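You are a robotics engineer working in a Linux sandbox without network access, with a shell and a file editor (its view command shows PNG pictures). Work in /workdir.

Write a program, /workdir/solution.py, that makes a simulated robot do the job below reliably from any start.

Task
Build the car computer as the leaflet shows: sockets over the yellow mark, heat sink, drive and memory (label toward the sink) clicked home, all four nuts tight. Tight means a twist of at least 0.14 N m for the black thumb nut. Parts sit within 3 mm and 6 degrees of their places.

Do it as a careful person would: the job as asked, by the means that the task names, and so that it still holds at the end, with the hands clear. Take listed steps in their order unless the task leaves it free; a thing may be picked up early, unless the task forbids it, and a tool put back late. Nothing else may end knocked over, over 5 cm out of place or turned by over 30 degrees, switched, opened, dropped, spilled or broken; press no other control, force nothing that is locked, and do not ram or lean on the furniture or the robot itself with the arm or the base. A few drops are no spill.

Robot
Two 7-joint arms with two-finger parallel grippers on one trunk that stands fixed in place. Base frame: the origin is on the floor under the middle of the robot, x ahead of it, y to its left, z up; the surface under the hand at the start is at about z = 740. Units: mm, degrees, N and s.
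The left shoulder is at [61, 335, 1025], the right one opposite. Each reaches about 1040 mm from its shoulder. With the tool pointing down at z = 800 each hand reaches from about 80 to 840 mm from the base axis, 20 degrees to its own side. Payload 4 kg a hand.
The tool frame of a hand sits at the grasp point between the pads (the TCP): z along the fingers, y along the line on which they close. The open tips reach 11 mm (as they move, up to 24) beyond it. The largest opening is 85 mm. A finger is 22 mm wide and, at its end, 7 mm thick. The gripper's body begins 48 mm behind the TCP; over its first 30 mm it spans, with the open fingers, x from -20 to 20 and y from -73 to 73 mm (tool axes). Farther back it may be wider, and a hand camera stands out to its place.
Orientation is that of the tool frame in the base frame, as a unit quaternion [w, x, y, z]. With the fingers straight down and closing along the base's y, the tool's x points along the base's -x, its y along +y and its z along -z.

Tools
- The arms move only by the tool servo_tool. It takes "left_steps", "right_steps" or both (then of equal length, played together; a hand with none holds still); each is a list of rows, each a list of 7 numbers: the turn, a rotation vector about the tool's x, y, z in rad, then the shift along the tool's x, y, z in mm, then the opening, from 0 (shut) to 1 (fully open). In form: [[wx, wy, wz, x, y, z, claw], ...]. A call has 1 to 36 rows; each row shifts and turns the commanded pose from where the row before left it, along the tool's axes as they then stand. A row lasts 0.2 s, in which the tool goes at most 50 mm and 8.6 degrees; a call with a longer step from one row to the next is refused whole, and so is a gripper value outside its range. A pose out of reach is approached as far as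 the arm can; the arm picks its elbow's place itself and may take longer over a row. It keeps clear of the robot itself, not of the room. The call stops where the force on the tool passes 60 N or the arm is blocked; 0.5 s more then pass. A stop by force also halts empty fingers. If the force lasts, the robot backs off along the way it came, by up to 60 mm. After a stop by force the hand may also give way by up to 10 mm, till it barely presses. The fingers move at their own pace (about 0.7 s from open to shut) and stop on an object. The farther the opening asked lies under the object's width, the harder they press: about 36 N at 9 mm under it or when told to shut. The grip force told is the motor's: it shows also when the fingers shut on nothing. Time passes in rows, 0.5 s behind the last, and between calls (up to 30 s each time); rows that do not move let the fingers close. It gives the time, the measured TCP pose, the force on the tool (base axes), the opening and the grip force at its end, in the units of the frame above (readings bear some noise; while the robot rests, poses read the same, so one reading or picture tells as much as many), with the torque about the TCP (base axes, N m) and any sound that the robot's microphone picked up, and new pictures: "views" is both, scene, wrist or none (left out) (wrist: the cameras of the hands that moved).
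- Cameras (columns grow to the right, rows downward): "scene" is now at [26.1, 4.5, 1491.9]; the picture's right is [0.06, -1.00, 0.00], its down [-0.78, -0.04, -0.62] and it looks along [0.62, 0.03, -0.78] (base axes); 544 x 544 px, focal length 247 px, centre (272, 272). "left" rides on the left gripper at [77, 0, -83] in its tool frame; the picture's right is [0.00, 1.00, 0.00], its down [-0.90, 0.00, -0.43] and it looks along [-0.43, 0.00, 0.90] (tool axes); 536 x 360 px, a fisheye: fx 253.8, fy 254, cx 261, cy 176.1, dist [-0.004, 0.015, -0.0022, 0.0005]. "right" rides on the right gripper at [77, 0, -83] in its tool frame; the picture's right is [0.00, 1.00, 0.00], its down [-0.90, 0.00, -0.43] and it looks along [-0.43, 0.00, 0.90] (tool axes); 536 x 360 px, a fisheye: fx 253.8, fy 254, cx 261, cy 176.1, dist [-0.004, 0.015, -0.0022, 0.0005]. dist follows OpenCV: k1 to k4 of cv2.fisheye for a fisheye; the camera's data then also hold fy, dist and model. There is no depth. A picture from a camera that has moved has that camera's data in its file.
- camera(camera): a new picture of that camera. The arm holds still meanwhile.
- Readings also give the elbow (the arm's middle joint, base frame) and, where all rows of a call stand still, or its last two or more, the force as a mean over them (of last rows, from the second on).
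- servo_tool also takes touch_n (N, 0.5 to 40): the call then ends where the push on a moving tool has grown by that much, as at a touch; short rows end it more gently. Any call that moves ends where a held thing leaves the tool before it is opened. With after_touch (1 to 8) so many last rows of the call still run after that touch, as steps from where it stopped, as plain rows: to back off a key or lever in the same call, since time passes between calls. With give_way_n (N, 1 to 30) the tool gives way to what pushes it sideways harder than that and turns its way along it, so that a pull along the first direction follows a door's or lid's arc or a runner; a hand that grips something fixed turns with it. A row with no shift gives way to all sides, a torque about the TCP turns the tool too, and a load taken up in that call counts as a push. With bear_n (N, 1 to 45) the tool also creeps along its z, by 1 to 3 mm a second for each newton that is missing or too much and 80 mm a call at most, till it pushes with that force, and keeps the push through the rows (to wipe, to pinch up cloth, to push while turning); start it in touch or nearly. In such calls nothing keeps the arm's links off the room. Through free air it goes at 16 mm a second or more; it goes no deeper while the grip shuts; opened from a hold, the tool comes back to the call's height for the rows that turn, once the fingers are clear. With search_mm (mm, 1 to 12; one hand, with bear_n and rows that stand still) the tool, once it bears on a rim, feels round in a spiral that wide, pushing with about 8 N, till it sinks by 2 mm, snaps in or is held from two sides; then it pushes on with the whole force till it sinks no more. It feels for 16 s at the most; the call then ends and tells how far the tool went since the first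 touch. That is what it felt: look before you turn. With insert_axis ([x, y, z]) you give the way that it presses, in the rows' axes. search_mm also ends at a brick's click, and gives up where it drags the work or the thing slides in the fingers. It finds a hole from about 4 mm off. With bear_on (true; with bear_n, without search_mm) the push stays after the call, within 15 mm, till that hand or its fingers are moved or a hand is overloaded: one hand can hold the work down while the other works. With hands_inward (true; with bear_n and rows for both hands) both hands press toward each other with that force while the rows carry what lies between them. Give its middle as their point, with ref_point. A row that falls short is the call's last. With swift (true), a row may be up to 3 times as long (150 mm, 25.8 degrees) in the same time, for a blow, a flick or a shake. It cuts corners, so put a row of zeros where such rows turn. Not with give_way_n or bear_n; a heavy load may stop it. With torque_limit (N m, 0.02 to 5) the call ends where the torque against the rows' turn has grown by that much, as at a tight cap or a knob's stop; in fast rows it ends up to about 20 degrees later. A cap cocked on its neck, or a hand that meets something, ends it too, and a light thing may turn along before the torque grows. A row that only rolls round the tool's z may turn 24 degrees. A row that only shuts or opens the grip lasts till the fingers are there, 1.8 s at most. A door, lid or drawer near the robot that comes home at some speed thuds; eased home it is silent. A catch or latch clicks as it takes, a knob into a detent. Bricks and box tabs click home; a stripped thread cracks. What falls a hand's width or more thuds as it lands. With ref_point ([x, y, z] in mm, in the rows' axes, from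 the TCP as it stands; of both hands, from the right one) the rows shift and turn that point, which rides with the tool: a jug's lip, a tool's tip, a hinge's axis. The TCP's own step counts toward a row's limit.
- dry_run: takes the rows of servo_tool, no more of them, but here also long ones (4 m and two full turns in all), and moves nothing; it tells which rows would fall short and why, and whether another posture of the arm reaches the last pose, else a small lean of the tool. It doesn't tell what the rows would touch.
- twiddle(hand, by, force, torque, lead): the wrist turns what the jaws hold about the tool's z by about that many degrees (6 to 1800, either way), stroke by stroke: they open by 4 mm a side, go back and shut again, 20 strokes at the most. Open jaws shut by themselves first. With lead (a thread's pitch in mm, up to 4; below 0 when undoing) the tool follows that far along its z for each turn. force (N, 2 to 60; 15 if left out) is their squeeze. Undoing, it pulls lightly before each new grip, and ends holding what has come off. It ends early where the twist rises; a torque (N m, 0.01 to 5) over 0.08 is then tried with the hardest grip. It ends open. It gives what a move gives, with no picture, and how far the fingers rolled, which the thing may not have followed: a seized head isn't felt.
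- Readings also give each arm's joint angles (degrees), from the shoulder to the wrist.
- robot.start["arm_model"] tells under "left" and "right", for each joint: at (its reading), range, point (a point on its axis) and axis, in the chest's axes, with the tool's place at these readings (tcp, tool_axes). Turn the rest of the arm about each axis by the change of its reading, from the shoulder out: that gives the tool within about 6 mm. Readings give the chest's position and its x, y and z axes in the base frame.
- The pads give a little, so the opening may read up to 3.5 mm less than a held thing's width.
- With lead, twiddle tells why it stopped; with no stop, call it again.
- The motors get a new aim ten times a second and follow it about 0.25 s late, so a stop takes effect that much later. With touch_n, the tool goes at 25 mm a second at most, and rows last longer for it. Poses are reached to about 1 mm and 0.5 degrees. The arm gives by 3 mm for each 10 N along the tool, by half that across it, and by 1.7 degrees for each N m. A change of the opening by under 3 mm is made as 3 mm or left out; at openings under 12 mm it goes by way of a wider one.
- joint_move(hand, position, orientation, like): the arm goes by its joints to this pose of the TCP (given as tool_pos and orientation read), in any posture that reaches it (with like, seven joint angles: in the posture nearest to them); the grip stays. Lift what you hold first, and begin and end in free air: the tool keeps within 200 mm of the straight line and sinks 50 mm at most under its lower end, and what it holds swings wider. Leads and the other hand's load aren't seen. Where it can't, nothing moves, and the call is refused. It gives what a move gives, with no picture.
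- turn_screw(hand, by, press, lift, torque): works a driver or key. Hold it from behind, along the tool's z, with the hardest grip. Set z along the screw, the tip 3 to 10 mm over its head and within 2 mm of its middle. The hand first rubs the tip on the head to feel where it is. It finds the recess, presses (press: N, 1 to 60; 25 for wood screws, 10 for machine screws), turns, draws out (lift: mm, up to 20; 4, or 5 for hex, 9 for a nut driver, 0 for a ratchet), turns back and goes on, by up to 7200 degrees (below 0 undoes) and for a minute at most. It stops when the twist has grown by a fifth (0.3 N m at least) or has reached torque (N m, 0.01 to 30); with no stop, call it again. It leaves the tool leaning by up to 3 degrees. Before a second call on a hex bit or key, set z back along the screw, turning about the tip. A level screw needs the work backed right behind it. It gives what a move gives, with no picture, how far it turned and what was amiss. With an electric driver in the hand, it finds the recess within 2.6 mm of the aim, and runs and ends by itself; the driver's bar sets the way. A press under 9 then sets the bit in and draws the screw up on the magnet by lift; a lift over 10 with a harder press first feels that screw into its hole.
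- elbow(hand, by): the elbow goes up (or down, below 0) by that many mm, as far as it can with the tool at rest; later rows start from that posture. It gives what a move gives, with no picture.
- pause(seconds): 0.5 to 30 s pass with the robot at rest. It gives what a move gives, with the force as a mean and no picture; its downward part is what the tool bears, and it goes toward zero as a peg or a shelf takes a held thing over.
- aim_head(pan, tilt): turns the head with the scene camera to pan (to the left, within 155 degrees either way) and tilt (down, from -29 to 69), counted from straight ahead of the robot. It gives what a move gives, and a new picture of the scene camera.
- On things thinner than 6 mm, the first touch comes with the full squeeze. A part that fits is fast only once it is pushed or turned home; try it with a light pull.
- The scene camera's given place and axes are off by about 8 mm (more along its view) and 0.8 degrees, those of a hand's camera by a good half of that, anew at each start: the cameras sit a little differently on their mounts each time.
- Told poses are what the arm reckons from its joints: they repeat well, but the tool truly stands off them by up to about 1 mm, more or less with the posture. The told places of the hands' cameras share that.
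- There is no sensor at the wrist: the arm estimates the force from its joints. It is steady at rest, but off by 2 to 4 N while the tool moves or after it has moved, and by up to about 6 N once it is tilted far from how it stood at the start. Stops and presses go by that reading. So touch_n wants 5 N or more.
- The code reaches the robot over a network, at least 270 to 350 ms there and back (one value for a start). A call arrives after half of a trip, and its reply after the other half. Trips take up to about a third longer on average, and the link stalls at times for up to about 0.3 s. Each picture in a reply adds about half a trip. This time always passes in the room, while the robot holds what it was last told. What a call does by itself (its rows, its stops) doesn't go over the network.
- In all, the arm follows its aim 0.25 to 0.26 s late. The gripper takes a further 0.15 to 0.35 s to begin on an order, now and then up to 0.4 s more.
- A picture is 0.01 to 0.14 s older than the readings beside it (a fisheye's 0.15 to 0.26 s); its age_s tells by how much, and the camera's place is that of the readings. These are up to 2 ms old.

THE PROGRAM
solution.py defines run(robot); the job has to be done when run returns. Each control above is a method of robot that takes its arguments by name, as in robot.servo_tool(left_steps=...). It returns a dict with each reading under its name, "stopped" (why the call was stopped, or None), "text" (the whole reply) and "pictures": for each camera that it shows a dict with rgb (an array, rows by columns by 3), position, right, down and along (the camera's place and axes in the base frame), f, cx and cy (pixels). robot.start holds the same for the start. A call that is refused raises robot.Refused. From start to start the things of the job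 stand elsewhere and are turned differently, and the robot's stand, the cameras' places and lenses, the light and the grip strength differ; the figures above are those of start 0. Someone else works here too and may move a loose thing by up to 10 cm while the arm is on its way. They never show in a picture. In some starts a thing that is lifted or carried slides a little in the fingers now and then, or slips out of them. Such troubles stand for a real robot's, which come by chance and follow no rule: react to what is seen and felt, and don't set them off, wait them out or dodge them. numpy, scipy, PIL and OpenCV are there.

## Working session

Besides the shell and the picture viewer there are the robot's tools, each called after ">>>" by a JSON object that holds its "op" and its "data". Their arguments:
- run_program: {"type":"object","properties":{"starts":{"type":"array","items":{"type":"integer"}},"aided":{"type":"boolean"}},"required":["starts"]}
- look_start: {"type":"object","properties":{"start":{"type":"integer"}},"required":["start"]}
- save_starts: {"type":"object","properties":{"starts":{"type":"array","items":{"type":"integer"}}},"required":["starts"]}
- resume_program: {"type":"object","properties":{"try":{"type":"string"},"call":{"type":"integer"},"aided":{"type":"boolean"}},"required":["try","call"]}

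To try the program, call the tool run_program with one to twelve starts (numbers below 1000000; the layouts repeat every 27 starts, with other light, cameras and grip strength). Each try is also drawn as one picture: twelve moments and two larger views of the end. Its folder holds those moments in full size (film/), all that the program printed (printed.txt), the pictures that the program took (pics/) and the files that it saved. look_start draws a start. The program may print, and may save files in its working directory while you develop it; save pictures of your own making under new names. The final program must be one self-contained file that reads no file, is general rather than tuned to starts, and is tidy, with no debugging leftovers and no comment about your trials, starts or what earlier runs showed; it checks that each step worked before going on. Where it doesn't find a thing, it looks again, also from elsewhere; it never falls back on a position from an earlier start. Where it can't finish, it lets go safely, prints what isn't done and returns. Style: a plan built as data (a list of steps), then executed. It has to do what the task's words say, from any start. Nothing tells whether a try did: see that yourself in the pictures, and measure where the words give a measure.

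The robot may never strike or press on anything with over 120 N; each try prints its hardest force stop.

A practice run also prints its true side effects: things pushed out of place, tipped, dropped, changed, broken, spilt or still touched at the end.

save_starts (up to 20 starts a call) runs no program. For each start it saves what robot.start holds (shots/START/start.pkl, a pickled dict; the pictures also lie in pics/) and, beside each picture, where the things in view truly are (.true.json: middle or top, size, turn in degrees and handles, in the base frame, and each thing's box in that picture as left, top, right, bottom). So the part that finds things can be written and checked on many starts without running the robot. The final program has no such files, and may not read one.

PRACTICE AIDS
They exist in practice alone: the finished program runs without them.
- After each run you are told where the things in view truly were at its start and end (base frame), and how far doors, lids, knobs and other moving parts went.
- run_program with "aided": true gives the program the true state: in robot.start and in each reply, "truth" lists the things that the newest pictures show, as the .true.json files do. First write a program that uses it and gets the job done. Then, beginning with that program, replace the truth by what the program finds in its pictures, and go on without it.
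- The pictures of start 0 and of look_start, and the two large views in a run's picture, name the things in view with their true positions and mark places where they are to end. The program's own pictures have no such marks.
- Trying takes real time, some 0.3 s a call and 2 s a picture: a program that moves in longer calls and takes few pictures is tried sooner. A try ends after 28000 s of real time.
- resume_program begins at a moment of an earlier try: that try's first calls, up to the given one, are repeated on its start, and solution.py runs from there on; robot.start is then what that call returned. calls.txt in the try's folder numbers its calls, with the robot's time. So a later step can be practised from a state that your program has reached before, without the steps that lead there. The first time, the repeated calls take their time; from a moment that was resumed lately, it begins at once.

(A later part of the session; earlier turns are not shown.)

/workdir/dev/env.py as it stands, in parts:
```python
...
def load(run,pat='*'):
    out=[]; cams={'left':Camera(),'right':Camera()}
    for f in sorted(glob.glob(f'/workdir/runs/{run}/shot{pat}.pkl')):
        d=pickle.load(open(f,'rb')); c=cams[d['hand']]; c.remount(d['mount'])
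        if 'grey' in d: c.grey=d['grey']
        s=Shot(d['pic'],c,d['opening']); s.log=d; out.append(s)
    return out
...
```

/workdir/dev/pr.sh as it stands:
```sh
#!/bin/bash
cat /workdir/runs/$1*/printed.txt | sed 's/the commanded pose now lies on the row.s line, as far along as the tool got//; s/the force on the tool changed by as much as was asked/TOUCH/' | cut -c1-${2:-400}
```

```bash
cd /workdir; sed -n '176,520p' runs/012_start1/printed.txt | grep -v ' servo 1 \[' | cut -c1-210
```

```text
[250|429]  hold #61 share 1.00 change [-0.  -0.2  0.4] [ 0.1 -0.  -0. ] total [ 0.  -1.  -0.1] [ 0.2 -0.   0. ]
[250|429]  measure #61 base plate True share 0.93 moved [0.  0.4 0.3] 0.1deg -> (649.3,5.5,756.7 y1.2 t0.3)  vs[-1,-0,-1 y-89.0 T0]
[251|430]  home [691.6  61.8 819.7]
[252|433]   l servo 7 touch_n=9 [691.8  61.5 868.6] r-50 l0 F [-0.8  0.4  1.3] w11.6 
[253|436]   l servo 14 touch_n=9 [691.9  61.4 821.7] r-50 l0 F [-1.2  0.1  4.4] w11.6 
[254|454]   l servo 5 bear_n=8 search_mm=2 [692.1  60.5 821.4] r-51 l1 F [1.9 1.1 7.3] w11.2 
[254|454]      TEXT t: 453.8 | left_tool_pos: [692.8, 61.1, 821.3] | left_orientation: [0.0, 0.795, -0.607, 0.007] | left_ft_force: [1.9, 1.1, 7.3] | left_mean force: [-1.68, -0.12, 7.73] | left_wrist_torque: [
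[256|457]   l servo 4 [689.2  60.2 841.8] r-50 l0 F [ 0.1 -0.6 -0.5] w19.9 
[262|465]  measure #62,63 base plate True share 0.89 moved [-0.1 -0.1 -0.3] 0.3deg -> (649.2,5.4,756.5 y1.0 t0.0)  vs[-1,-1,-2 y-89.0 T0]
[262|465]  measure #62,63 spacer True share 0.93 moved [ 0.4 -0.4  0.9] 0.2deg -> (692.7,59.8,769.0 y16.0 t0.2)  vs[-0,-1,-0 y-54.0 T0]
[262|465] === spacer 1 done cpu 1
[262|465] === begin spacer 2
[269|477]  refresh #64,65 cpu 3.3 spacer(700.9,-392.6,739.3 y0.1 t0.1) m1.31 vs[1,-1,-0 y10.0 T0] spacer(660.8,-394.6,739.3 y4.5 t0.3) m1.27 vs[1,-0,-0 y-157.0 T0] | loose {'he': 0, 'sp': 3, 'th': 4}
[269|477]  route final=True cpu 0.0
[269|477]  PICK right spacer cost 9 (660.8,-394.6,739.3 y79.5 t0.3) -> (694.1,-47.8,768.1 y166.0 t0.0) lean 0,0 grasp [ 0.   0.  51.4]
[270|484]   r servo 11 [ 660.1 -394.   821. ] r-5 l0 F [ 1.6 -0.1  0. ] w24.3 
[271|484]  measure #66 spacer True share 1.00 moved [-0.2  0.1 -0.1] 0.1deg -> (660.6,-394.5,739.1 y79.5 t0.2)  vs[1,-0,-0 y-157.0 T0]
[274|488]   r servo 7 touch_n=11 [ 660.4 -393.8  790.9] r-5 l0 F [ 1.9 -1.   0.6] w24.3 
[276|492]   r servo 4 [ 661.3 -393.8  805.4] r-5 l0 F [ 1.3 -0.3 -2.6] w11.6 
[278|496]  hold #67 share 1.00 change [0.1 0.2 0. ] [-0.   0.1  0. ] total [ 0.1 -0.1 -0.3] [-0.   0.1  0. ]
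[278|496]  measure #67 base plate True share 0.88 moved [ 1.7  0.5 -0.3] 0.2deg -> (650.9,5.9,756.2 y0.9 t0.2)  vs[1,-0,-2 y-89.0 T0]
[279|498]   r servo 2 [696.6 -48.3 882.4] r52 l0 F [ 0.3  0.8 -0.1] w11.6 
[280|498]  hold #68 share 1.00 change [ 0.  0. -0.] [0.  0.1 0. ] total [ 0.1 -0.1 -0.3] [0.  0.2 0. ]
[280|498]  measure #68 base plate True share 0.88 moved [-0.4  0.3 -0.1] 0.1deg -> (650.6,6.2,756.1 y0.9 t0.2)  vs[0,0,-2 y-89.0 T0]
[284|502]  home [695.5 -47.3 819.7]
[285|505]   r servo 8 touch_n=9 [695.3 -47.6 868.9] r52 l0 F [ 0.5  1.8 -0.6] w11.6 
[286|506]   r servo 14 touch_n=9 [695.5 -47.6 860.2] r52 l0 F [ 1.5 -0.7 -0.6] w11.6 stopped in row 5 (right hand): TOUCH; the commanded pose now lies on the row's line, as far along as the tool 
[287|510]   r servo 12 touch_n=9 [695.1 -47.4 819.5] r52 l1 F [1.9 0.4 1.6] w11.6 
[289|513]   r servo 4 [694.8 -47.8 844.3] r52 l1 F [-0.4  0.3 -0.2] w20.3 
[295|522]  measure #69,70 base plate True share 0.87 moved [ 0.  -0.1  0.3] 0.3deg -> (650.6,6.1,756.4 y1.0 t0.2)  vs[1,0,-2 y-89.0 T0]
[295|522]  measure #69,70 spacer True share 0.91 moved [-0.1 -0.5  0.8] 0.2deg -> (695.5,-47.5,769.1 y166.0 t0.3)  vs[0,-0,-0 y-74.0 T0]
[295|522] === spacer 2 done cpu 4
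[295|522] === begin spacer 3
[301|532]  refresh #71,72 cpu 1.9 spacer(700.5,-392.5,739.5 y3.6 t0.1) m1.28 vs[1,-0,0 y10.0 T0] | loose {'he': 0, 'sp': 2, 'th': 4}
[301|532]  route final=True cpu 0.0
[301|532]  PICK right spacer cost 0 (700.5,-392.5,739.5 y78.6 t0.1) -> (605.7,59.4,767.8 y121.0 t0.2) lean 0,0 grasp [ 0.   0.  51.4]
[302|538]   r servo 11 [ 700.8 -392.6  820.6] r-6 l0 F [0.9 0.4 0. ] w24.3 
[303|538]  measure #73 spacer True share 1.00 moved [-0.1  0.  -0.1] 0.0deg -> (700.4,-392.4,739.4 y78.6 t0.2)  vs[0,-0,-0 y10.0 T0]
[307|544]   r servo 7 touch_n=11 [ 701.  -392.3  790. ] r-6 l0 F [2.2 1.3 0.3] w24.3 
[309|547]   r servo 4 [ 700.9 -393.2  804.4] r-6 l0 F [ 3.4 -0.4 -1.4] w11.2 
[311|552]  hold #74 share 1.00 change [ 0.1 -0.1  0.1] [ 0.  0. -0.] total [0.1 0.4 1. ] [ 0.  0. -0.]
[311|552]  measure #74 base plate True share 0.84 moved [-0.  -0.7  0.1] 0.1deg -> (650.6,5.5,756.5 y1.0 t0.4)  vs[1,-0,-1 y-89.0 T0]
[312|554]   r servo 2 [606.   58.7 879.7] r-5 l0 F [2.8 2.  0.5] w11.2 
[313|554]  hold #75 share 0.98 change [-0.  -0.1  0.1] [-0.  0.  0.] total [0.1 0.3 1.1] [ 0.  0. -0.]
[313|554]  measure #75 base plate True share 0.86 moved [0.  0.6 0.2] 0.1deg -> (650.6,6.1,756.8 y1.0 t0.4)  vs[1,0,-1 y-89.0 T0]
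[315|556]  home [605.9  59.7 818.3]
[316|559]   r servo 8 touch_n=9 [605.5  60.  867.8] r-5 l0 F [0.9 0.5 0.5] w11.2 
[317|562]   r servo 14 touch_n=9 [605.9  59.6 819.7] r-5 l0 F [ 0.5 -1.1  3.9] w11.2 
[319|566]   r servo 4 [605.7  60.4 843.9] r-5 l0 F [-1.   1.5 -1.2] w19.9 
[325|574]  measure #76,77 base plate True share 0.90 moved [ 0.2  0.2 -0.1] 0.1deg -> (650.9,6.3,756.6 y1.0 t0.3)  vs[1,0,-1 y-89.0 T0]
[325|574]  measure #76,77 spacer True share 0.92 moved [-0.2 -0.3  0.7] 0.2deg -> (605.8,59.3,768.6 y121.0 t0.2)  vs[1,-1,-1 y53.0 T0]
[325|574] === spacer 3 done cpu 2
[325|574] === begin spacer 4
[331|584]  refresh #78,79 cpu 1.3 spacer(517.8,-268.7,739.4 y17.7 t0.2) m1.35 vs[1,-1,-0 y159.0 T0] | loose {'he': 0, 'sp': 1, 'th': 5}
[331|584]  route final=True cpu 0.0
[331|584]  PICK right spacer cost 0 (517.8,-268.7,739.4 y92.7 t0.2) -> (607.8,-48.4,768.6 y121.0 t0.3) lean 0,0 grasp [ 0.   0.  51.4]
[332|588]   r servo 11 [ 518.1 -268.5  820.7] r-6 l0 F [1.4 0.  1.4] w23.9 
[333|588]  measure #80 spacer True share 0.96 moved [-0.3  0.3 -0.1] 0.1deg -> (517.4,-268.3,739.3 y92.7 t0.3)  vs[0,-0,-0 y159.0 T0]
[338|595]   r servo 7 touch_n=11 [ 517.5 -268.3  790.6] r-6 l0 F [-0.2  0.7  1.7] w23.9 
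[340|598]   r servo 4 [ 517.3 -268.3  804.7] r-6 l0 F [ 1.8 -0.2 -2.6] w11.2 
[342|602]  hold #81 share 1.00 change [0.  0.2 0. ] [-0.1  0.2  0. ] total [0.  0.1 0.2] [-0.1  0.2  0. ]
[342|602]  measure #81 base plate True share 0.90 moved [-0.  -0.6 -0.1] 0.1deg -> (650.8,5.6,756.5 y0.9 t0.4)  vs[1,-0,-1 y-89.0 T0]
[343|604]   r servo 2 [608.5 -49.2 881.8] r3 l1 F [ 0.4  0.5 -0.6] w11.2 
[344|604]  hold #82 share 1.00 change [ 0.  -0.1  0. ] [-0.   0.1 -0. ] total [0.  0.  0.3] [-0.1  0.3  0. ]
[344|604]  measure #82 base plate True share 0.78 moved [0.1 0.4 0.1] 0.1deg -> (650.9,6.0,756.6 y1.0 t0.3)  vs[1,0,-1 y-89.0 T0]
[348|608]  home [608.3 -48.6 819.8]
[349|610]   r servo 6 touch_n=9 [608.5 -48.5 870.5] r3 l0 F [1.8 0.6 0.1] w11.2 
[350|614]   r servo 14 touch_n=9 [608.1 -48.1 820.7] r3 l0 F [ 0.4 -0.1  4.5] w11.2 
[352|617]   r servo 4 [608.3 -48.5 844.8] r3 l0 F [ 0.8  0.3 -1.9] w19.9 
[358|625]  measure #83,84 base plate True share 0.89 moved [ 0.   0.1 -0.2] 0.0deg -> (650.9,6.1,756.4 y1.0 t0.4)  vs[1,0,-2 y-89.0 T0]
[358|625]  measure #83,84 spacer True share 0.87 moved [-0.3 -0.3  0. ] 0.3deg -> (607.6,-48.9,768.5 y121.0 t0.3)  vs[1,-1,-1 y-173.0 T0]
[358|625] === spacer 4 done cpu 2
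[358|625] === begin top plate
[364|636]  refresh #85,86 cpu 2.3 top plate(791.4,-263.0,764.5 y179.8 t0.4) m1.20 vs[1,-1,-2 y-90.0 T0] | loose {'he': 0, 'sp': 0, 'th': 5}
[364|636]  route final=True cpu 0.0
[364|636]  PICK right top plate cost 17 (791.4,-263.0,764.5 y179.8 t0.4) -> (651.1,6.4,816.0 y-179.0 t0.4) lean 8,8 grasp [ 2.3  0.  24.5]
[365|642]   r servo 12 [ 786.1 -262.6  813.4] r-6 l8 F [1.6 0.2 0.5] w61.2 
[366|642]  measure #87 top plate True share 0.68 moved [-0.2  0.5  0.3] 0.4deg -> (791.2,-262.6,764.7 y179.8 t0.7)  vs[1,-1,-1 y-90.0 T0]
[371|648]   r servo 4 touch_n=11 [ 789.1 -263.1  789.1] r-6 l8 F [1.3 1.7 1.3] w61.2 
[373|652]   r servo 4 [ 789.4 -262.3  803.2] r-6 l8 F [ 1.9  0.2 -3.7] w50.0 
[375|656]  hold #88 share 0.64 change [ 0.5 -0.2 -0.4] [-0.3  0.3 -0.1] total [ 0.6 -0.2 -0.2] [-0.3  0.3 -0.1]
[375|656]  measure #88 base plate True share 1.00 moved [0.1 0.3 0. ] 0.1deg -> (651.1,6.4,756.5 y0.9 t0.4)  vs[1,1,-2 y-89.0 T0]
[376|657]   r servo 2 [649.6   7.3 857.7] r-31 l8 F [1.3 1.2 0.1] w50.0 
[377|657]  hold #89 share 0.70 change [-0.1 -0.1  0.2] [-0.   0.3  0.1] total [ 0.6 -0.2 -0.1] [-0.3  0.6  0. ]
[377|657]  measure #89 base plate True share 1.00 moved [-0.3 -0.1  0. ] 0.0deg -> (650.8,6.4,756.5 y0.9 t0.4)  vs[1,1,-1 y-89.0 T0]
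[381|662]  home [649.5   6.7 840.7]
[382|664]   r servo 7 touch_n=9 [649.9   6.6 845.9] r-31 l7 F [ 0.2 -1.9  0.6] w50.0 
[383|666]   r servo 2 touch_n=9 [649.9   6.7 842.7] r-31 l7 F [-2.6 -4.5  6.3] w50.0 
[384|682]   r servo 5 bear_n=8 search_mm=2 [646.4   5.  841.7] r-35 l7 F [5.2 3.3 5.5] w50.0 
[384|682]      TEXT t: 682.5 | left_tool_pos: [431.4, 381.1, 1000.0] | left_orientation: [-0.002, 1.0, 0.001, -0.001] | left_ft_force: [-1.2, -0.5, -0.9] | left_mean force: [-1.07, -0.53, -0.83] | left_wrist_to
[386|686]   r servo 4 [640.4   2.7 855. ] r-35 l7 F [ 2.8  1.7 -2. ] w59.3 
[392|693]  measure #90,91 base plate True share 0.84 moved [-2.8 -0.4 -0.2] 3.5deg -> (648.0,6.0,756.3 y-2.6 t0.5)  vs[1,0,-2 y-92.0 T0]
[392|693]  measure #90,91 top plate True share 0.75 moved [-0.6 -1.2  1.2] 0.7deg -> (647.4,5.4,817.2 y177.4 t0.4)  vs[0,-1,-2 y-92.0 T0]
[392|693] === top plate done cpu 3
[392|693] === begin nut 1
[398|703]  refresh #92,93 cpu 0.6 thumb nut(617.7,-430.7,739.7 y1.7 t1.1) m1.20 vs[1,-1,0 y-104.0 T0] | loose {'he': 0, 'sp': 0, 'th': 5}
[398|703]  route final=False cpu 0.6
[398|703]  PICK right thumb nut cost 11 (617.7,-430.7,739.7 y81.7 t1.1) -> (486.7,-71.9,740.0 y120.0 t0.0) lean 1,0 grasp [ 0.   0.  31.2]
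[399|708]   r servo 10 [ 618.  -432.1  790.8] r2 l1 F [ 1.5  0.9 -0.8] w34.0 
[400|708]  measure #94 thumb nut True share 0.50 moved [-0.1  0.5 -0.1] 0.0deg -> (617.6,-430.2,739.6 y81.7 t1.1)  vs[1,-0,0 y-104.0 T0]
[405|714]   r servo 3 touch_n=11 [ 618.6 -430.   770.9] r1 l1 F [3.1 0.1 0.8] w34.0 
[407|717]   r servo 4 [ 618.9 -429.8  785.2] r2 l1 F [ 1.3 -0.3 -3.1] w21.7 
[408|722]   r servo 23 [487.3 -71.8 790.8] r-2 l0 F [ 1.4  1.1 -0.3] w21.7 
[409|722]  hold #95 share 0.38 change [ 0.1  1.5 -3.7] [-3.  -0.1 -0. ] total [ 0.1  1.9 -3.9] [-3.  -0.1 -0. ]
[414|729]   r servo 6 touch_n=9 [489.9 -69.7 773.8] r-2 l3 F [0.2 0.1 0.1] w21.7 
[416|732]   r servo 2 [491.  -70.2 786.6] r-2 l3 F [ 1.6 -1.5 -1.2] w30.8 
[423|744]  refresh #96,97 cpu 0.3 thumb nut(487.9,-70.0,738.8 y3.6 t1.5) m1.28 vs[-1,-1,-1 y-67.0 T0] | loose {'he': 0, 'sp': 0, 'th': 5}
[423|744]  route final=True cpu 0.3
[423|744]  PICK left thumb nut cost 15 (487.9,-70.0,738.8 y43.6 t1.5) -> (694.1,58.0,817.6 y67.6 t0.4) lean 2,0 grasp [ 0.   0.  31.2]
[424|748]   l servo 10 [489.1 -70.2 790. ] r-3 l1 F [0.5 0.2 0.3] w34.4 
[425|748]  measure #98 thumb nut True share 0.61 moved [-0.2  0.1 -0.1] 0.1deg -> (487.8,-69.9,738.7 y43.7 t1.5)  vs[-1,-1,-1 y-67.0 T0]
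[430|754]   l servo 3 touch_n=11 [488.5 -69.9 769.8] r-3 l1 F [-1.1 -1.2  1.4] w34.4 
[432|757]   l servo 4 [488.6 -69.8 784.3] r-4 l2 F [-0.3  1.  -0.7] w21.7 
[434|761]  hold #99 share 0.74 change [-0.   0.9 -0.6] [-0.4 -0.   0. ] total [-0.   1.  -0.5] [-0.4 -0.   0. ]
[434|761]  measure #99 top plate True share 0.71 moved [-2.   0.2 -0.1] 0.3deg -> (645.4,5.5,817.1 y-3.0 t0.6)  vs[-2,-0,-2 y-92.0 T0]
[435|763]   l servo 2 [694.3  58.2 865.2] r1 l0 F [-0.2 -0.1  1.7] w21.7 
[436|763]  hold #100 share 0.33 change [-0.  -0.2 -0.3] [-0.9 -0.   0. ] total [-0.   0.7 -0.9] [-1.2 -0.1  0. ]
[436|763]  measure #100 top plate True share 0.44 moved [-1.3  0.4 -0.2] 0.1deg -> (644.1,5.9,816.9 y-3.3 t0.6)  vs[-3,-0,-2 y-92.0 T0]
[437|764]  home [695.5  62.7 852.7]
[438|767]   l servo 7 touch_n=9 [695.6  63.3 855.6] r1 l1 F [-0.9 -0.4  3. ] w21.7 
[439|768]   l servo 5 bear_n=5 [695.7  63.2 855.6] r1 l1 F [-0.9 -0.6  4.7] w21.7 
[442|792]   l twidd 0 by=900 lead=0.7 torque=0.25 [694.   56.5 864.1] r11 l1 F [ 0.2 -0.3 -0.5] w0.0 the grip shut on nothing fingers rolled: 170.0
[446|797]   l twidd 0 by=900 lead=0.7 torque=0.25 [694.6  63.7 853.2] r10 l0 F [0.3 0.  0. ] w0.0 the jaws are shut, and hold nothing fingers rolled: 0.0
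[451|804]   l twidd 0 by=900 lead=0.7 torque=0.25 [694.2  63.3 852.8] r10 l0 F [ 0.3  0.7 -0.9] w0.0 the jaws are shut, and hold nothing fingers rolled: 0.0
[456|810]   l twidd 0 by=900 lead=0.7 torque=0.25 [693.9  63.6 852.6] r10 l0 F [-0.8  0.6 -0.2] w0.0 the jaws are shut, and hold nothing fingers rolled: 0.0
[461|816]   l twidd 0 by=900 lead=0.7 torque=0.25 [693.9  63.5 852.9] r11 l0 F [-0.9 -0.5  0. ] w0.0 the jaws are shut, and hold nothing fingers rolled: 0.0
[464|820]   l twidd 0 by=900 lead=0.7 torque=0.25 [694.6  63.6 853.1] r10 l0 F [ 0.4 -0.6  0. ] w0.0 the jaws are shut, and hold nothing fingers rolled: 0.0
[468|826]   l twidd 0 by=900 lead=0.7 torque=0.25 [694.7  63.7 853.1] r10 l0 F [ 0.2 -0.8 -1. ] w0.0 the jaws are shut, and hold nothing fingers rolled: 0.0
[473|832]   l twidd 0 by=900 lead=0.7 torque=0.25 [694.8  63.5 853.1] r11 l0 F [-0.2 -0.9 -0.1] w0.0 the jaws are shut, and hold nothing fingers rolled: 0.0
nut 1: the nut does not get tight
[473|832]  recover
[481|844]  refresh #101,102 cpu 4.3 | loose {'he': 0, 'sp': 0, 'th': 4}
[490|866]  refresh #101,102,103,104,105 cpu 4.8 | loose {'he': 0, 'sp': 0, 'th': 4}
[497|883]  refresh #106,107 cpu 0.3 thumb nut(587.0,-352.6,751.2 y-17.3 t0.1) m1.22 vs[1,-1,-0 y138.0 T0] | loose {'he': 0, 'sp': 0, 'th': 4}
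[497|883]  route final=False cpu 0.4
[497|883]  PICK right thumb nut cost 11 (587.0,-352.6,751.2 y92.7 t0.1) -> (486.7,-71.9,740.0 y120.0 t0.0) lean 0,0 grasp [ 0.   0.  31.2]
[498|886]   r servo 9 [ 586.1 -352.5  802.1] r5 l0 F [ 2.  -0.2 -0.4] w34.4 
[499|886]  measure #108 thumb nut True share 0.65 moved [-0.2  0.1 -0.2] 0.0deg -> (586.8,-352.5,751.1 y92.7 t0.1)  vs[1,-0,-0 y138.0 T0]
[504|892]   r servo 3 touch_n=11 [ 586.4 -352.4  781.9] r5 l0 F [0.8 2.  0.3] w34.4 
[506|896]   r servo 4 [ 586.4 -352.6  796.1] r5 l0 F [-0.3  1.5 -0.5] w21.3 
[507|900]   r servo 19 [486.6 -71.6 790.6] r-2 l0 F [ 1.2 -0.6  0. ] w21.3 
[508|900]  hold #109 share 0.63 change [ 0.1  0.1 -1. ] [-0.7  0.1  0. ] total [ 0.1 -0.3 -0.7] [-0.7  0.1  0. ]
[513|907]   r servo 6 touch_n=9 [486.7 -72.  770.9] r-2 l1 F [1.  1.1 0.3] w21.3 
[515|910]   r servo 2 [486.4 -71.2 786.6] r-2 l1 F [ 1.3  1.  -2.1] w30.4 
[522|922]  refresh #110,111 cpu 0.3 thumb nut(484.5,-72.6,739.2 y-12.8 t0.1) m1.30 vs[-1,-1,-0 y165.0 T0] | loose {'he': 0, 'sp': 0, 'th': 4}
[522|922]  route final=True cpu 0.2
[522|922]  PICK left thumb nut cost 16 (484.5,-72.6,739.2 y47.2 t0.1) -> (694.3,63.5,817.4 y69.0 t0.7) lean 0,1 grasp [ 0.   0.  31.2]
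[523|926]   l servo 10 [483.7 -72.  790.4] r1 l0 F [ 0.1 -0.4 -0.2] w34.4 
[524|926]  measure #112 thumb nut True share 0.60 moved [ 0.1 -0.2 -0.1] 0.1deg -> (484.6,-72.8,739.1 y47.2 t0.1)  vs[-0,-1,-0 y165.0 T0]
[529|932]   l servo 3 touch_n=11 [484.1 -72.5 770.8] r1 l0 F [0.3 0.7 0.6] w34.4 
[531|935]   l servo 4 [484.4 -72.9 785.4] r1 l0 F [-0.7  0.9 -3. ] w22.0 
[533|939]  hold #113 share 0.60 change [-0.   0.2 -0.8] [-0. -0. -0.] total [-0.  -0.4 -1.4] [-0. -0. -0.]
[533|939]  measure #113 top plate False share 0.30 moved [-1.2  2.7 -0.1] 1.2deg -> (643.0,8.6,816.8 y-3.3 t0.7)  vs[-4,-0,-2 y-93.0 T0]
[539|947]  measure #114,115 top plate False share 0.19 moved [-0.1  2.5 -0.4] 1.1deg -> (644.1,8.4,816.5 y-3.4 t0.7)  vs[-4,-0,-2 y-93.0 T0]
[548|965]  measure #114,115,116,117,118 top plate False share 0.18 moved [-0.4  2.4 -0.5] 1.9deg -> (643.7,8.3,816.3 y-2.7 t0.4)  vs[-4,-0,-2 y-93.0 T0]
[548|965]  find_again #114,115,116,117,118 True base plate(646.9,6.1,746.1 y-6.1 t0.7) m1.48 vs[0,0,-7 y-92.0 T0]
[550|971]  hold #119 share 0.62 change [-0.   0.6 -1. ] [-0.3 -0.  -0. ] total [-0.   0.2 -2.4] [-0.3 -0.  -0. ]
[550|971]  measure #119 top plate False share 0.12 moved [ 0.8 -1.  -0.1] 0.9deg -> (647.8,4.1,816.7 y-5.3 t0.4)  vs[-1,-1,-1 y-93.0 T0]
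[556|979]  measure #120,121 top plate False share 0.13 moved [-5.5  2.1  0.2] 0.4deg -> (641.6,7.1,816.9 y-6.6 t0.2)  vs[-1,-1,-1 y-93.0 T0]
[565|997]  measure #120,121,122,123,124 top plate False share 0.06 moved [ 2.   3.2 -0.2] 0.1deg -> (649.1,8.3,816.6 y-6.2 t0.5)  vs[-1,-1,-1 y-93.0 T0]
[565|997]  find_again #120,121,122,123,124 True base plate(647.4,6.7,734.3 y-9.8 t0.5) m1.48 vs[1,1,-12 y-92.0 T0]
[567|1002]  hold #125 share 0.70 change [ 0.   0.5 -0.9] [-0.4 -0.  -0. ] total [-0.   0.7 -3.3] [-0.6 -0.  -0. ]
[567|1002]  measure #125 top plate False share 0.07 moved [ 1.2 -2.   0. ] 0.6deg -> (648.4,3.1,817.1 y-10.6 t0.4)  vs[-1,-1,-0 y-93.0 T0]
[573|1011]  measure #126,127 top plate False share 0.07 moved [-1.  -0.2  0. ] 1.9deg -> (646.1,4.9,817.0 y-8.1 t0.4)  vs[-1,-1,-0 y-93.0 T0]
[582|1029]  measure #126,127,128,129,130 top plate False share 0.06 moved [-0.2 -1.4  0.2] 0.5deg -> (647.0,3.7,817.2 y-10.4 t0.6)  vs[-1,-1,-0 y-93.0 T0]
[582|1029]  find_again #126,127,128,129,130 True base plate(648.0,8.1,703.6 y-17.1 t0.2) m1.48 vs[1,2,-28 y-92.0 T0]
[584|1034]  hold #131 share 0.62 change [ 0.   0.3 -0.7] [-0.2 -0.  -0. ] total [ 0.  1. -4.] [-0.8 -0.1 -0. ]
[584|1034]  measure #131 top plate False share 0.09 moved [-0.3  0.1 -0. ] 0.2deg -> (646.8,5.3,816.9 y-17.1 t0.9)  vs[-1,-1,2 y-93.0 T0]
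[588|1039]  home [735.  123.1 892.3]
[589|1041]   l servo 7 touch_n=9 [735.5 123.1 894.2] r-4 l2 F [-1.  -0.1 -0.6] w21.7 
[590|1043]   l servo 5 bear_n=5 [735.4 123.2 885.2] r-5 l2 F [-0.9 -0.1  1.3] w21.7 
[594|1050]   l twidd 0 by=900 lead=0.7 torque=0.25 [730.4 128.  892.9] r-5 l0 F [ 0.2 -0.1 -1.5] w0.0 the jaws are shut, and hold nothing fingers rolled: 0.0
[599|1057]   l twidd 0 by=900 lead=0.7 torque=0.25 [731.2 128.8 892.5] r-5 l0 F [-0.3 -1.4 -0.4] w0.0 the jaws are shut, and hold nothing fingers rolled: 0.0
[604|1064]   l twidd 0 by=900 lead=0.7 torque=0.25 [730.4 127.6 892.1] r-6 l0 F [-0.5  1.3  0. ] w0.0 the jaws are shut, and hold nothing fingers rolled: 0.0
[609|1070]   l twidd 0 by=900 lead=0.7 torque=0.25 [730.3 127.7 891.9] r-5 l0 F [-0.1  1.1  0.2] w0.0 the jaws are shut, and hold nothing fingers rolled: 0.0
[611|1074]   l twidd 0 by=900 lead=0.7 torque=0.25 [730.9 128.3 892.3] r-6 l0 F [-0.6  0.9  0.8] w0.0 the jaws are shut, and hold nothing fingers rolled: 0.0
[613|1077]   l twidd 0 by=900 lead=0.7 torque=0.25 [730.8 128.2 892.3] r-5 l0 F [-0.1  0.   0.5] w0.0 the jaws are shut, and hold nothing fingers rolled: 0.0
[615|1080]   l twidd 0 by=900 lead=0.7 torque=0.25 [730.8 128.2 892.3] r-5 l0 F [-0.2 -0.1  0.4] w0.0 the jaws are shut, and hold nothing fingers rolled: 0.0
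[617|1084]   l twidd 0 by=900 lead=0.7 torque=0.25 [730.8 128.2 892.3] r-5 l0 F [-0.2 -0.1  0.4] w0.0 the jaws are shut, and hold nothing fingers rolled: 0.0
nut 1: the nut does not get tight
[617|1084]  recover
[623|1091]  refresh #132,133 cpu 2.1 thumb nut(735.6,123.2,751.8 y-0.0 t0.1) m1.05 vs[-0,-1,0 y176.0 T0] | loose {'he': 0, 'sp': 0, 'th': 4}
[632|1111]  refresh #132,133,134,135,136 cpu 4.0 | loose {'he': 0, 'sp': 0, 'th': 4}
[639|1127]  refresh #137,138 cpu 0.9 thumb nut(544.6,-216.6,739.0 y1.3 t0.2) m1.45 vs[1,-1,-1 y103.0 T0] thumb nut(544.5,-261.5,754.8 y-6.0 t179.8) m1.08 vs[1,-0,0 y-89.0 T180] | loose {'he': 0, 'sp': 0, 'th': 
nut 1: no grasp leads from the thumb nut to its place
[639|1127]  recover
[645|1137]  refresh #139,140 cpu 0.6 thumb nut(544.8,-216.5,739.3 y-8.2 t0.1) m1.42 vs[1,-0,-0 y103.0 T0] thumb nut(543.9,-262.0,755.7 y65.3 t172.6) m1.07 vs[1,-0,1 y-89.0 T180] | loose {'he': 0, 'sp': 0, 'th':
nut 1: no grasp leads from the thumb nut to its place
[645|1137]  recover
[651|1147]  refresh #141,142 cpu 0.7 thumb nut(544.6,-216.8,738.7 y-23.9 t1.0) m1.42 vs[1,-1,-1 y103.0 T0] thumb nut(543.8,-262.2,755.9 y-40.7 t171.3) m1.09 vs[1,-0,1 y-89.0 T180] | loose {'he': 0, 'sp': 0, 'th
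nut 1: no grasp leads from the thumb nut to its place
[651|1147]  recover
[651|1147] === nut 1 FAILED cpu 26
Not done: nut 1
[652|1151] END cpu 76 MB 340
```

```bash
cd /workdir; python3 - <<'E'
import pickle,numpy as np
np.set_printoptions(suppress=True,precision=3,linewidth=200)
for r,ns in (('012_start3',(60,90,100,110,130,141)),('012_start1',(60,90,100,113))):
  for n in ns:
    d=pickle.load(open(f'runs/{r}/shot{n:03d}.pkl','rb'))
    print(r,n,[(k,float('%.3g'%abs(p[:3,:3].T@p[:3,:3]-np.eye(3)).max()),p[:3,3].round()) for k,p,f,m in d['things'] if k in('base plate','top plate')])
E
grep -v ' servo 1 \[' runs/012_start3/printed.txt | grep -E "===|: the|: no|PICK|False|find_again|twidd|heard|stock|calib" | cut -c1-190 | head -90
```

```text
012_start3 60 [('base plate', 3.39e-09, array([587.,  23., 757.])), ('top plate', 1.11e-16, array([ 674., -178.,  765.]))]
012_start3 90 [('base plate', 6.67e-05, array([588.,  21., 757.])), ('top plate', 1.11e-16, array([ 674., -178.,  765.]))]
012_start3 100 [('base plate', 0.0018, array([589.,  22., 757.])), ('top plate', 0.0, array([ 673., -177.,  743.]))]
012_start3 110 [('base plate', 0.707, array([588.,  17., 756.])), ('top plate', 1.07, array([588.,  17., 817.]))]
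012_start3 130 [('base plate', 64.4, array([575.,  20., 758.])), ('top plate', 78.4, array([586.,  21., 817.]))]
012_start3 141 [('base plate', 64.4, array([575.,  20., 758.])), ('top plate', 78.4, array([586.,  21., 817.]))]
012_start1 60 [('top plate', 2.22e-16, array([ 791., -263.,  765.])), ('base plate', 4e-10, array([650.,   6., 756.]))]
012_start1 90 [('base plate', 0.00192, array([651.,   6., 756.])), ('top plate', 3.33e-15, array([648.,   5., 817.]))]
012_start1 100 [('base plate', 0.0653, array([646.,   6., 755.])), ('top plate', 0.0902, array([645.,   6., 817.]))]
012_start1 113 [('base plate', 0.268, array([645.,   7., 752.])), ('top plate', 0.297, array([644.,   6., 817.]))]
[0|0] === begin finding the parts
[38|55] stock #0-11 cpu 5 cloth 4
[59|93] calibrate #12,13,14,15,16,17,18 share 0.82 cpu 1 [ 3.86 -0.05 -6.27  0.26  0.33 -0.02] (588.5,21.9,756.9 y0.4 t0.2)
[81|130] calibrate #19,20,21,22,23,24,25 share 0.84 cpu 1 [-1.11 -0.87 -3.24 -0.17  0.2  -0.02] (587.4,21.6,757.4 y-0.1 t0.1)
[81|130] stock #0-11 cpu 22 cloth 7
[81|130] === finding the parts done cpu 28
[81|130] === begin base plate
[81|130] === base plate done cpu 0
[81|130] === begin main board
[87|164]  PICK left main board cost 7 (672.1,221.3,762.4 y-0.1 t0.4) -> (587.4,21.5,769.0 y-0.1 t0.1) lean 0,0 grasp [ 0. 16. 23.]
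[112|208] === main board done cpu 3
[112|208] === begin heat sink
[127|238]  PICK left heat sink cost 8 (501.1,329.1,748.7 y138.4 t20.4) -> (587.4,37.0,772.1 y90.1 t0.3) lean 20,0 grasp [ 0.   0.  30.6]
[143|269]   l servo 5 bear_n=20 [586.9  37.1 802. ] r30 l0 F [ 0.6  4.7 19.9] w39.9  heard: snap
[151|283] === heat sink done cpu 4
[151|283] === begin drive
[157|292]  PICK left flash drive cost 6 (507.4,266.3,753.1 y-0.1 t0.3) -> (586.7,-12.2,771.4 y-0.1 t0.3) lean 0,0 grasp [ 0.   0.  43.4]
[173|321]   l servo 5 bear_n=20 [586.9 -10.2 815.7] r-57 l2 F [-4.2  3.5 20.2] w8.0  heard: snap
[181|333] === drive done cpu 1
[181|333] === begin memory
[187|342]  PICK left memory card cost 21 (567.2,266.3,751.9 y0.4 t0.6) -> (627.0,22.3,769.9 y0.0 t0.3) lean 1,0 grasp [ 0.   0.  42.3]
[200|370]   l servo 5 bear_n=20 [627.5  21.9 812.9] r-61 l0 F [-4.3  3.3 19. ] w3.1  heard: snap
[208|381] === memory done cpu 3
[208|381] === begin spacer 1
[214|392]  PICK left spacer cost 2 (434.5,-87.5,739.9 y37.5 t0.1) -> (631.2,76.5,768.2 y14.8 t0.2) lean 0,0 grasp [ 0.   0.  51.4]
[238|432] === spacer 1 done cpu 2
[238|432] === begin spacer 2
[245|444]  PICK right spacer cost 2 (431.5,-29.0,739.5 y122.8 t0.1) -> (631.5,-32.9,768.7 y164.9 t0.2) lean 0,0 grasp [ 0.   0.  51.4]
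[272|489] === spacer 2 done cpu 1
[272|489] === begin spacer 3
[279|503]  PICK right spacer cost 0 (509.7,-130.1,752.0 y112.9 t0.4) -> (544.3,75.5,768.5 y135.5 t0.3) lean 0,0 grasp [ 0.   0.  51.4]
[290|524]   r servo 12 [ 510.9 -127.1  900. ] r-1 l0 F [ 0.7  0.3 -0.7] w0.0 stopped in row 5 (right hand): the held thing left the tool; the commanded pose is now the measured one
spacer 3: the spacer slipped out of the fingers
[297|536]  route final=False cpu 0.1
[297|536]  PICK right spacer cost 73 (484.1,-82.2,756.9 y27.6 t89.6) -> (497.6,-129.4,752.0 y60.0 t0.0) lean 30,60 grasp [ 0.  22.7 44.6]
[322|588]  PICK left spacer cost 0 (497.2,-130.2,752.0 y36.2 t0.3) -> (544.3,75.5,768.5 y60.5 t0.3) lean 0,0 grasp [ 0.   0.  51.4]
[347|631] === spacer 3 done cpu 9
[347|631] === begin spacer 4
[353|641]  route final=False cpu 0.1
[353|641]  PICK right spacer cost 82 (461.7,31.6,745.2 y-88.8 t90.9) -> (407.2,70.4,740.0 y90.0 t0.0) lean 31,60 grasp [ 0.  23.5 45.1]
[378|690]  PICK right spacer cost 0 (406.9,70.0,739.1 y133.0 t0.1) -> (543.5,-32.6,768.8 y119.8 t0.2) lean 0,0 grasp [ 0.   0.  51.4]
[403|730] === spacer 4 done cpu 2
[403|730] === begin top plate
[409|741]  PICK right top plate cost 2 (673.6,-178.2,764.6 y-179.6 t0.1) -> (589.0,22.1,816.2 y-179.6 t0.3) lean 0,0 grasp [ 0.   0.  23.2]
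[416|756]   r servo 4 [ 673.3 -177.   804.2] r-14 l0 F [ 0.4  1.3 -0.4] w7.7 stopped in row 4 (right hand): the held thing left the tool; the commanded pose is now the measured one
top plate: the top plate slipped out of the fingers
[424|767]  PICK right top plate cost 2 (673.4,-178.9,764.5 y-178.7 t0.1) -> (589.0,22.1,816.2 y-179.6 t0.3) lean 0,0 grasp [ 0.   0.  23.2]
[447|821] === top plate done cpu 6
[447|821] === begin nut 1
[454|837]  PICK right thumb nut cost 22 (432.6,-191.6,739.7 y112.7 t0.1) -> (630.7,83.4,818.7 y129.6 t1.0) lean 0,1 grasp [ 0.   0.  31.2]
nut 1: the right arm fell short
[486|891]  route final=False cpu 0.7
[486|891]  PICK right thumb nut cost 8 (432.3,-191.5,739.1 y111.7 t0.8) -> (437.6,-149.5,740.0 y120.0 t0.0) lean 1,0 grasp [ 0.   0.  31.2]
[509|930]  PICK left thumb nut cost 11 (436.8,-149.8,739.7 y48.6 t0.3) -> (646.1,182.3,822.0 y108.7 t4.7) lean 0,5 grasp [ 0.   0.  31.2]
[517|945]  measure #118 top plate False share 0.21 moved [0.6 0.6 0.1] 0.1deg -> (589.2,17.1,816.8 y4.0 t4.7)  vs[2,-5,-2 y-88.0 T0]
[523|956]  measure #119,120 top plate False share 0.15 moved [ 1.7 -4.4  1.4] 0.8deg -> (590.3,12.1,818.1 y4.9 t4.2)  vs[2,-5,-2 y-88.0 T0]
[532|975]  measure #119,120,121,122,123 top plate False share 0.10 moved [ 1.7 -3.5  0.3] 1.2deg -> (590.2,13.1,817.0 y2.8 t4.2)  vs[2,-5,-2 y-88.0 T0]
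[532|975]  find_again #119,120,121,122,123 True base plate(574.6,20.2,757.8 y6.0 t13.9) m1.19 vs[-5,0,-1 y-88.0 T0]
[534|981]  measure #124 top plate False share 0.20 moved [ 0.3 -0.2 -0. ] 0.3deg -> (586.4,20.6,817.4 y4.1 t13.0)  vs[0,-1,-2 y-88.0 T0]
[535|986]   l servo 20 [581.8  98.8 926.1] r-29 l11 F [1.2 1.4 0. ] w0.0 stopped in row 17 (left hand): the held thing left the tool; the commanded pose is now the measured one heard: thud
nut 1: the thumb nut slipped out of the fingers
[556|1028]  route final=False cpu 5.6
[556|1028]  PICK left thumb nut cost 120 (555.8,125.8,762.3 y-47.8 t89.9) -> (437.1,0.5,750.8 y90.0 t90.0) lean 15,15 grasp [ -0.  -19.7  18.4]
[577|1080]   r servo 11 [ 448.8 -320.9  874.6] r30 l4 F [ 1.9 -0.1 -0.8] w85.0 stopped in row 11 (right hand): the arm was blocked (upper arm on something outside); the commanded pose is no
nut 1: the right arm was stopped in row 11 (right hand): the arm was blocked (upper arm on something outside); the commanded pose is now the measured one
[583|1089]  route final=False cpu 0.2
[583|1089]  PICK right thumb nut cost 15 (450.6,-322.2,739.4 y92.3 t0.1) -> (497.5,-99.4,752.0 y90.0 t0.0) lean 0,0 grasp [ 0.   0.  31.2]
[605|1127]  PICK left thumb nut cost 19 (496.0,-98.5,751.6 y79.7 t0.1) -> (677.4,509.7,819.7 y93.1 t13.1) lean 0,13 grasp [ 0.   0.  28.2]
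```

```bash
cd /workdir; dev/pr.sh 009 170 | grep -i -A4 -B1 -E "bear|snap" | head -60; sed -n '/^\[439/,/^\[443/p' runs/012_start1/printed.txt | cut -c1-200; grep -n "def move" -A22 dev/util.py dev/e5.py dev/lib0.py | head -5; grep -n "bear" dev/e4.py dev/e5.py | cut -c1-260
```

```text
  bear 15 [ 0.2 -0.4 -0.6] t=117.2 [588.7, 37.2, 803.7] F=[-4.9, 2.6, 14.4] T=[0.28, 0.24, 0.3] w=40.0 gf=38.8 stop= []
  bear 25 [ 0.4  0.  -1.8] t=119.0 [588.9, 37.6, 802.5] F=[-8.7, 5.9, 23.4] T=[0.14, 0.2, 0.26] w=40.0 gf=38.9 stop= ['heard: snap']
  bear 35 [ 1.3 -0.2 -4.6] t=120.9 [589.8, 37.4, 799.7] F=[-11.3, 8.2, 33.4] T=[0.17, 0.13, 0.17] w=40.0 gf=38.8 stop= []
  bear 45 [ 1.6 -0.3 -5. ] t=122.7 [590.1, 37.3, 799.3] F=[-14.9, 10.2, 43.9] T=[0.32, 0.35, 0.21] w=40.0 gf=38.6 stop= []
 pull t=125.3 [589.8, 37.8, 799.4] F=[-0.2, 0.9, -0.4] T=[0.18, -0.15, 0.12] w=40.0 gf=38.9 stop= []
measured DRIVE [508.11, 267.92, 752.68] [0.04, 0.3, 0.4] 0.78
 down t=142.9 [508.1, 267.1, 796.8] F=[-1.3, -0.6, -1.5] T=[0.17, -0.22, 0.08] w=21.7 gf=0.0 stop= []
 grip t=145.9 [508.3, 267.2, 797.0] F=[-1.1, -0.6, -1.3] T=[0.17, -0.21, 0.08] w=8.1 gf=39.0 stop= []
--
 touch [0.31956165 0.02508422 1.44689929] t=160.1 [589.1, -11.3, 816.4] F=[-0.8, 0.4, 5.6] T=[0.25, 0.25, 0.26] w=8.1 gf=39.0 stop= []
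  bear 15 [ 0.7 -0.5  1.2] t=161.9 [589.5, -11.8, 816.2] F=[-3.8, 2.9, 16.7] T=[0.29, 0.35, 0.25] w=8.1 gf=39.0 stop= []
  bear 25 [ 0.7 -0.5  1.1] t=163.8 [589.5, -11.8, 816.1] F=[-5.9, 4.5, 24.8] T=[0.29, 0.32, 0.21] w=8.1 gf=39.0 stop= []
  bear 35 [ 0.4 -0.2  0. ] t=165.6 [589.2, -11.5, 815.0] F=[-10.8, 7.8, 35.3] T=[0.31, 0.46, 0.25] w=8.1 gf=39.2 stop= ['heard: snap']
  bear 45 [ 0.5 -0.3  0. ] t=167.5 [589.3, -11.6, 815.0] F=[-13.0, 10.2, 44.8] T=[0.35, 0.49, 0.24] w=8.1 gf=38.2 stop= []
  bear 35 [-1.9  0.2 -0.2] t=184.5 [586.9, -11.1, 814.8] F=[-6.7, -4.6, 7.2] T=[0.14, 0.46, 0.23] w=8.1 gf=39.0 stop= ['the left tool went since the first touch: [-2.6, 0
 pull t=187.3 [588.4, -9.7, 815.7] F=[-2.6, -4.3, -3.0] T=[-0.25, 0.38, 0.1] w=8.1 gf=39.2 stop= []
measured DRIVE [588.71, -10.96, 771.79] [-1.12, 0.78, -0.58] 0.85
measured CARD [568.74, 267.99, 752.25] [0.14, -0.29, -0.19] 0.86
 down t=210.0 [568.5, 266.1, 792.5] F=[0.9, -0.9, -0.6] T=[0.2, -0.14, 0.24] w=16.1 gf=0.0 stop= []
--
 touch [-0.56804575 -0.83992662  5.63138022] t=226.7 [628.3, 20.1, 815.0] F=[-0.9, 1.2, -1.7] T=[-0.07, -0.08, 0.15] w=3.1 gf=33.9 stop=stopped in row 9 (left hand): TOUC
  bear 15 [ 0.2 -0.6  3.8] t=228.6 [629.1, 20.3, 813.2] F=[-6.9, 3.0, 14.5] T=[0.16, 0.04, 0.07] w=3.7 gf=33.8 stop= []
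  bear 25 [ 0.2 -0.7  1.4] t=230.4 [629.1, 20.2, 810.8] F=[-9.7, 5.1, 25.4] T=[0.26, 0.15, 0.17] w=3.7 gf=34.5 stop= ['heard: snap']
  bear 35 [ 0.4 -0.8  1.4] t=232.3 [629.3, 20.1, 810.8] F=[-13.5, 7.3, 35.0] T=[0.33, 0.26, 0.17] w=3.7 gf=34.5 stop= []
  bear 45 [ 0.6 -1.2  0.7] t=234.1 [629.5, 19.7, 810.1] F=[-18.1, 9.8, 44.4] T=[0.17, 0.3, 0.16] w=3.7 gf=34.4 stop= []
  bear 35 [-3.2  1.2  0.5] t=251.2 [625.7, 22.1, 809.9] F=[-0.9, -1.2, 7.0] T=[0.05, 0.04, 0.06] w=3.1 gf=34.0 stop= ['the left tool went since the first touch: [-3.8, 2.
 pull t=254.0 [625.4, 22.7, 810.7] F=[2.3, -3.5, -3.1] T=[-0.19, -0.12, -0.07] w=3.1 gf=34.1 stop= []
measured CARD [630.88, 24.67, 770.89] [1.69, -8.41, 1.57] 0.7
  view (np.float64(0.829541318432706), np.float64(0.4918950996899924)) 86.35970595997799 [ 24.1  51.4 -22.5  57.3  17.6  74.4  -9.7]
  view (np.float64(1.4268152394854752), np.float64(0.2946036756099898)) 131.17765545245766 [ 13.4  49.4 -39.5  70.1  33.9  63.4  55.2]
--
 onto stud [-0.31719693  0.33684563 57.846812  ] t=358.7 [632.4, -29.8, 875.7] F=[0.2, -0.4, 0.1] T=[0.02, 0.14, -0.05] w=12.1 gf=38.5 stop=stopped in row 6 (right hand):
  bear 8 [ 0.9 -0.1  1.6] t=365.5 [633.6, -30.2, 819.5] F=[0.4, 0.1, 2.4] T=[0.06, 0.17, 0.02] w=12.1 gf=39.1 stop=stopped in row 5 (right hand): it sank and bears again,
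 down [ 0.68280307 -0.06315437  1.646812  ] t=366.7 [633.4, -30.2, 819.5] F=[1.0, 0.3, 7.6] T=[-0.06, 0.35, 0.06] w=12.1 gf=38.3 stop= []
measured SPACER [442.18, -159.36, 740.65] [0.1, 0.23, 0.0] 0.93
 down t=383.8 [442.3, -159.2, 792.5] F=[0.4, -0.5, 1.0] T=[0.16, 0.18, 0.07] w=24.8 gf=0.2 stop= []
 grip t=386.7 [442.5, -159.3, 793.0] F=[0.4, -0.6, 1.2] T=[0.15, 0.13, 0.08] w=12.1 gf=39.3 stop= []
[439|768]   l servo 5 bear_n=5 [695.7  63.2 855.6] r1 l1 F [-0.9 -0.6  4.7] w21.7 
[440|770]   l servo 1 [695.6  63.2 853.5] r1 l1 F [ 0.3 -1.1  0.6] w30.4 
[441|771]   l servo 1 [694.6  63.4 854.1] r1 l0 F [ 0.2 -0.2 -1.1] w30.4 
[442|792]   l twidd 0 by=900 lead=0.7 torque=0.25 [694.   56.5 864.1] r11 l1 F [ 0.2 -0.3 -0.5] w0.0 the grip shut on nothing fingers rolled: 170.0
[443|793]   l servo 1 [694.5  63.6 854.3] r10 l0 F [-0.6 -0.3 -1.1] w0.0 
dev/lib0.py:31:    def move(s,h,p,R=None,step=40,views='none',**kw):
dev/lib0.py-32-        if R is None: R=s.pose(h)[1]
dev/lib0.py-33-        rows=s.rows(h,[(p,R)],step)
dev/lib0.py-34-        for i in range(0,len(rows),36):
dev/lib0.py-35-            r=s.take(s.r.servo_tool(**{h+'_steps':rows[i:i+36]},views=views if i+36>=len(rows) else 'none',**kw))
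```

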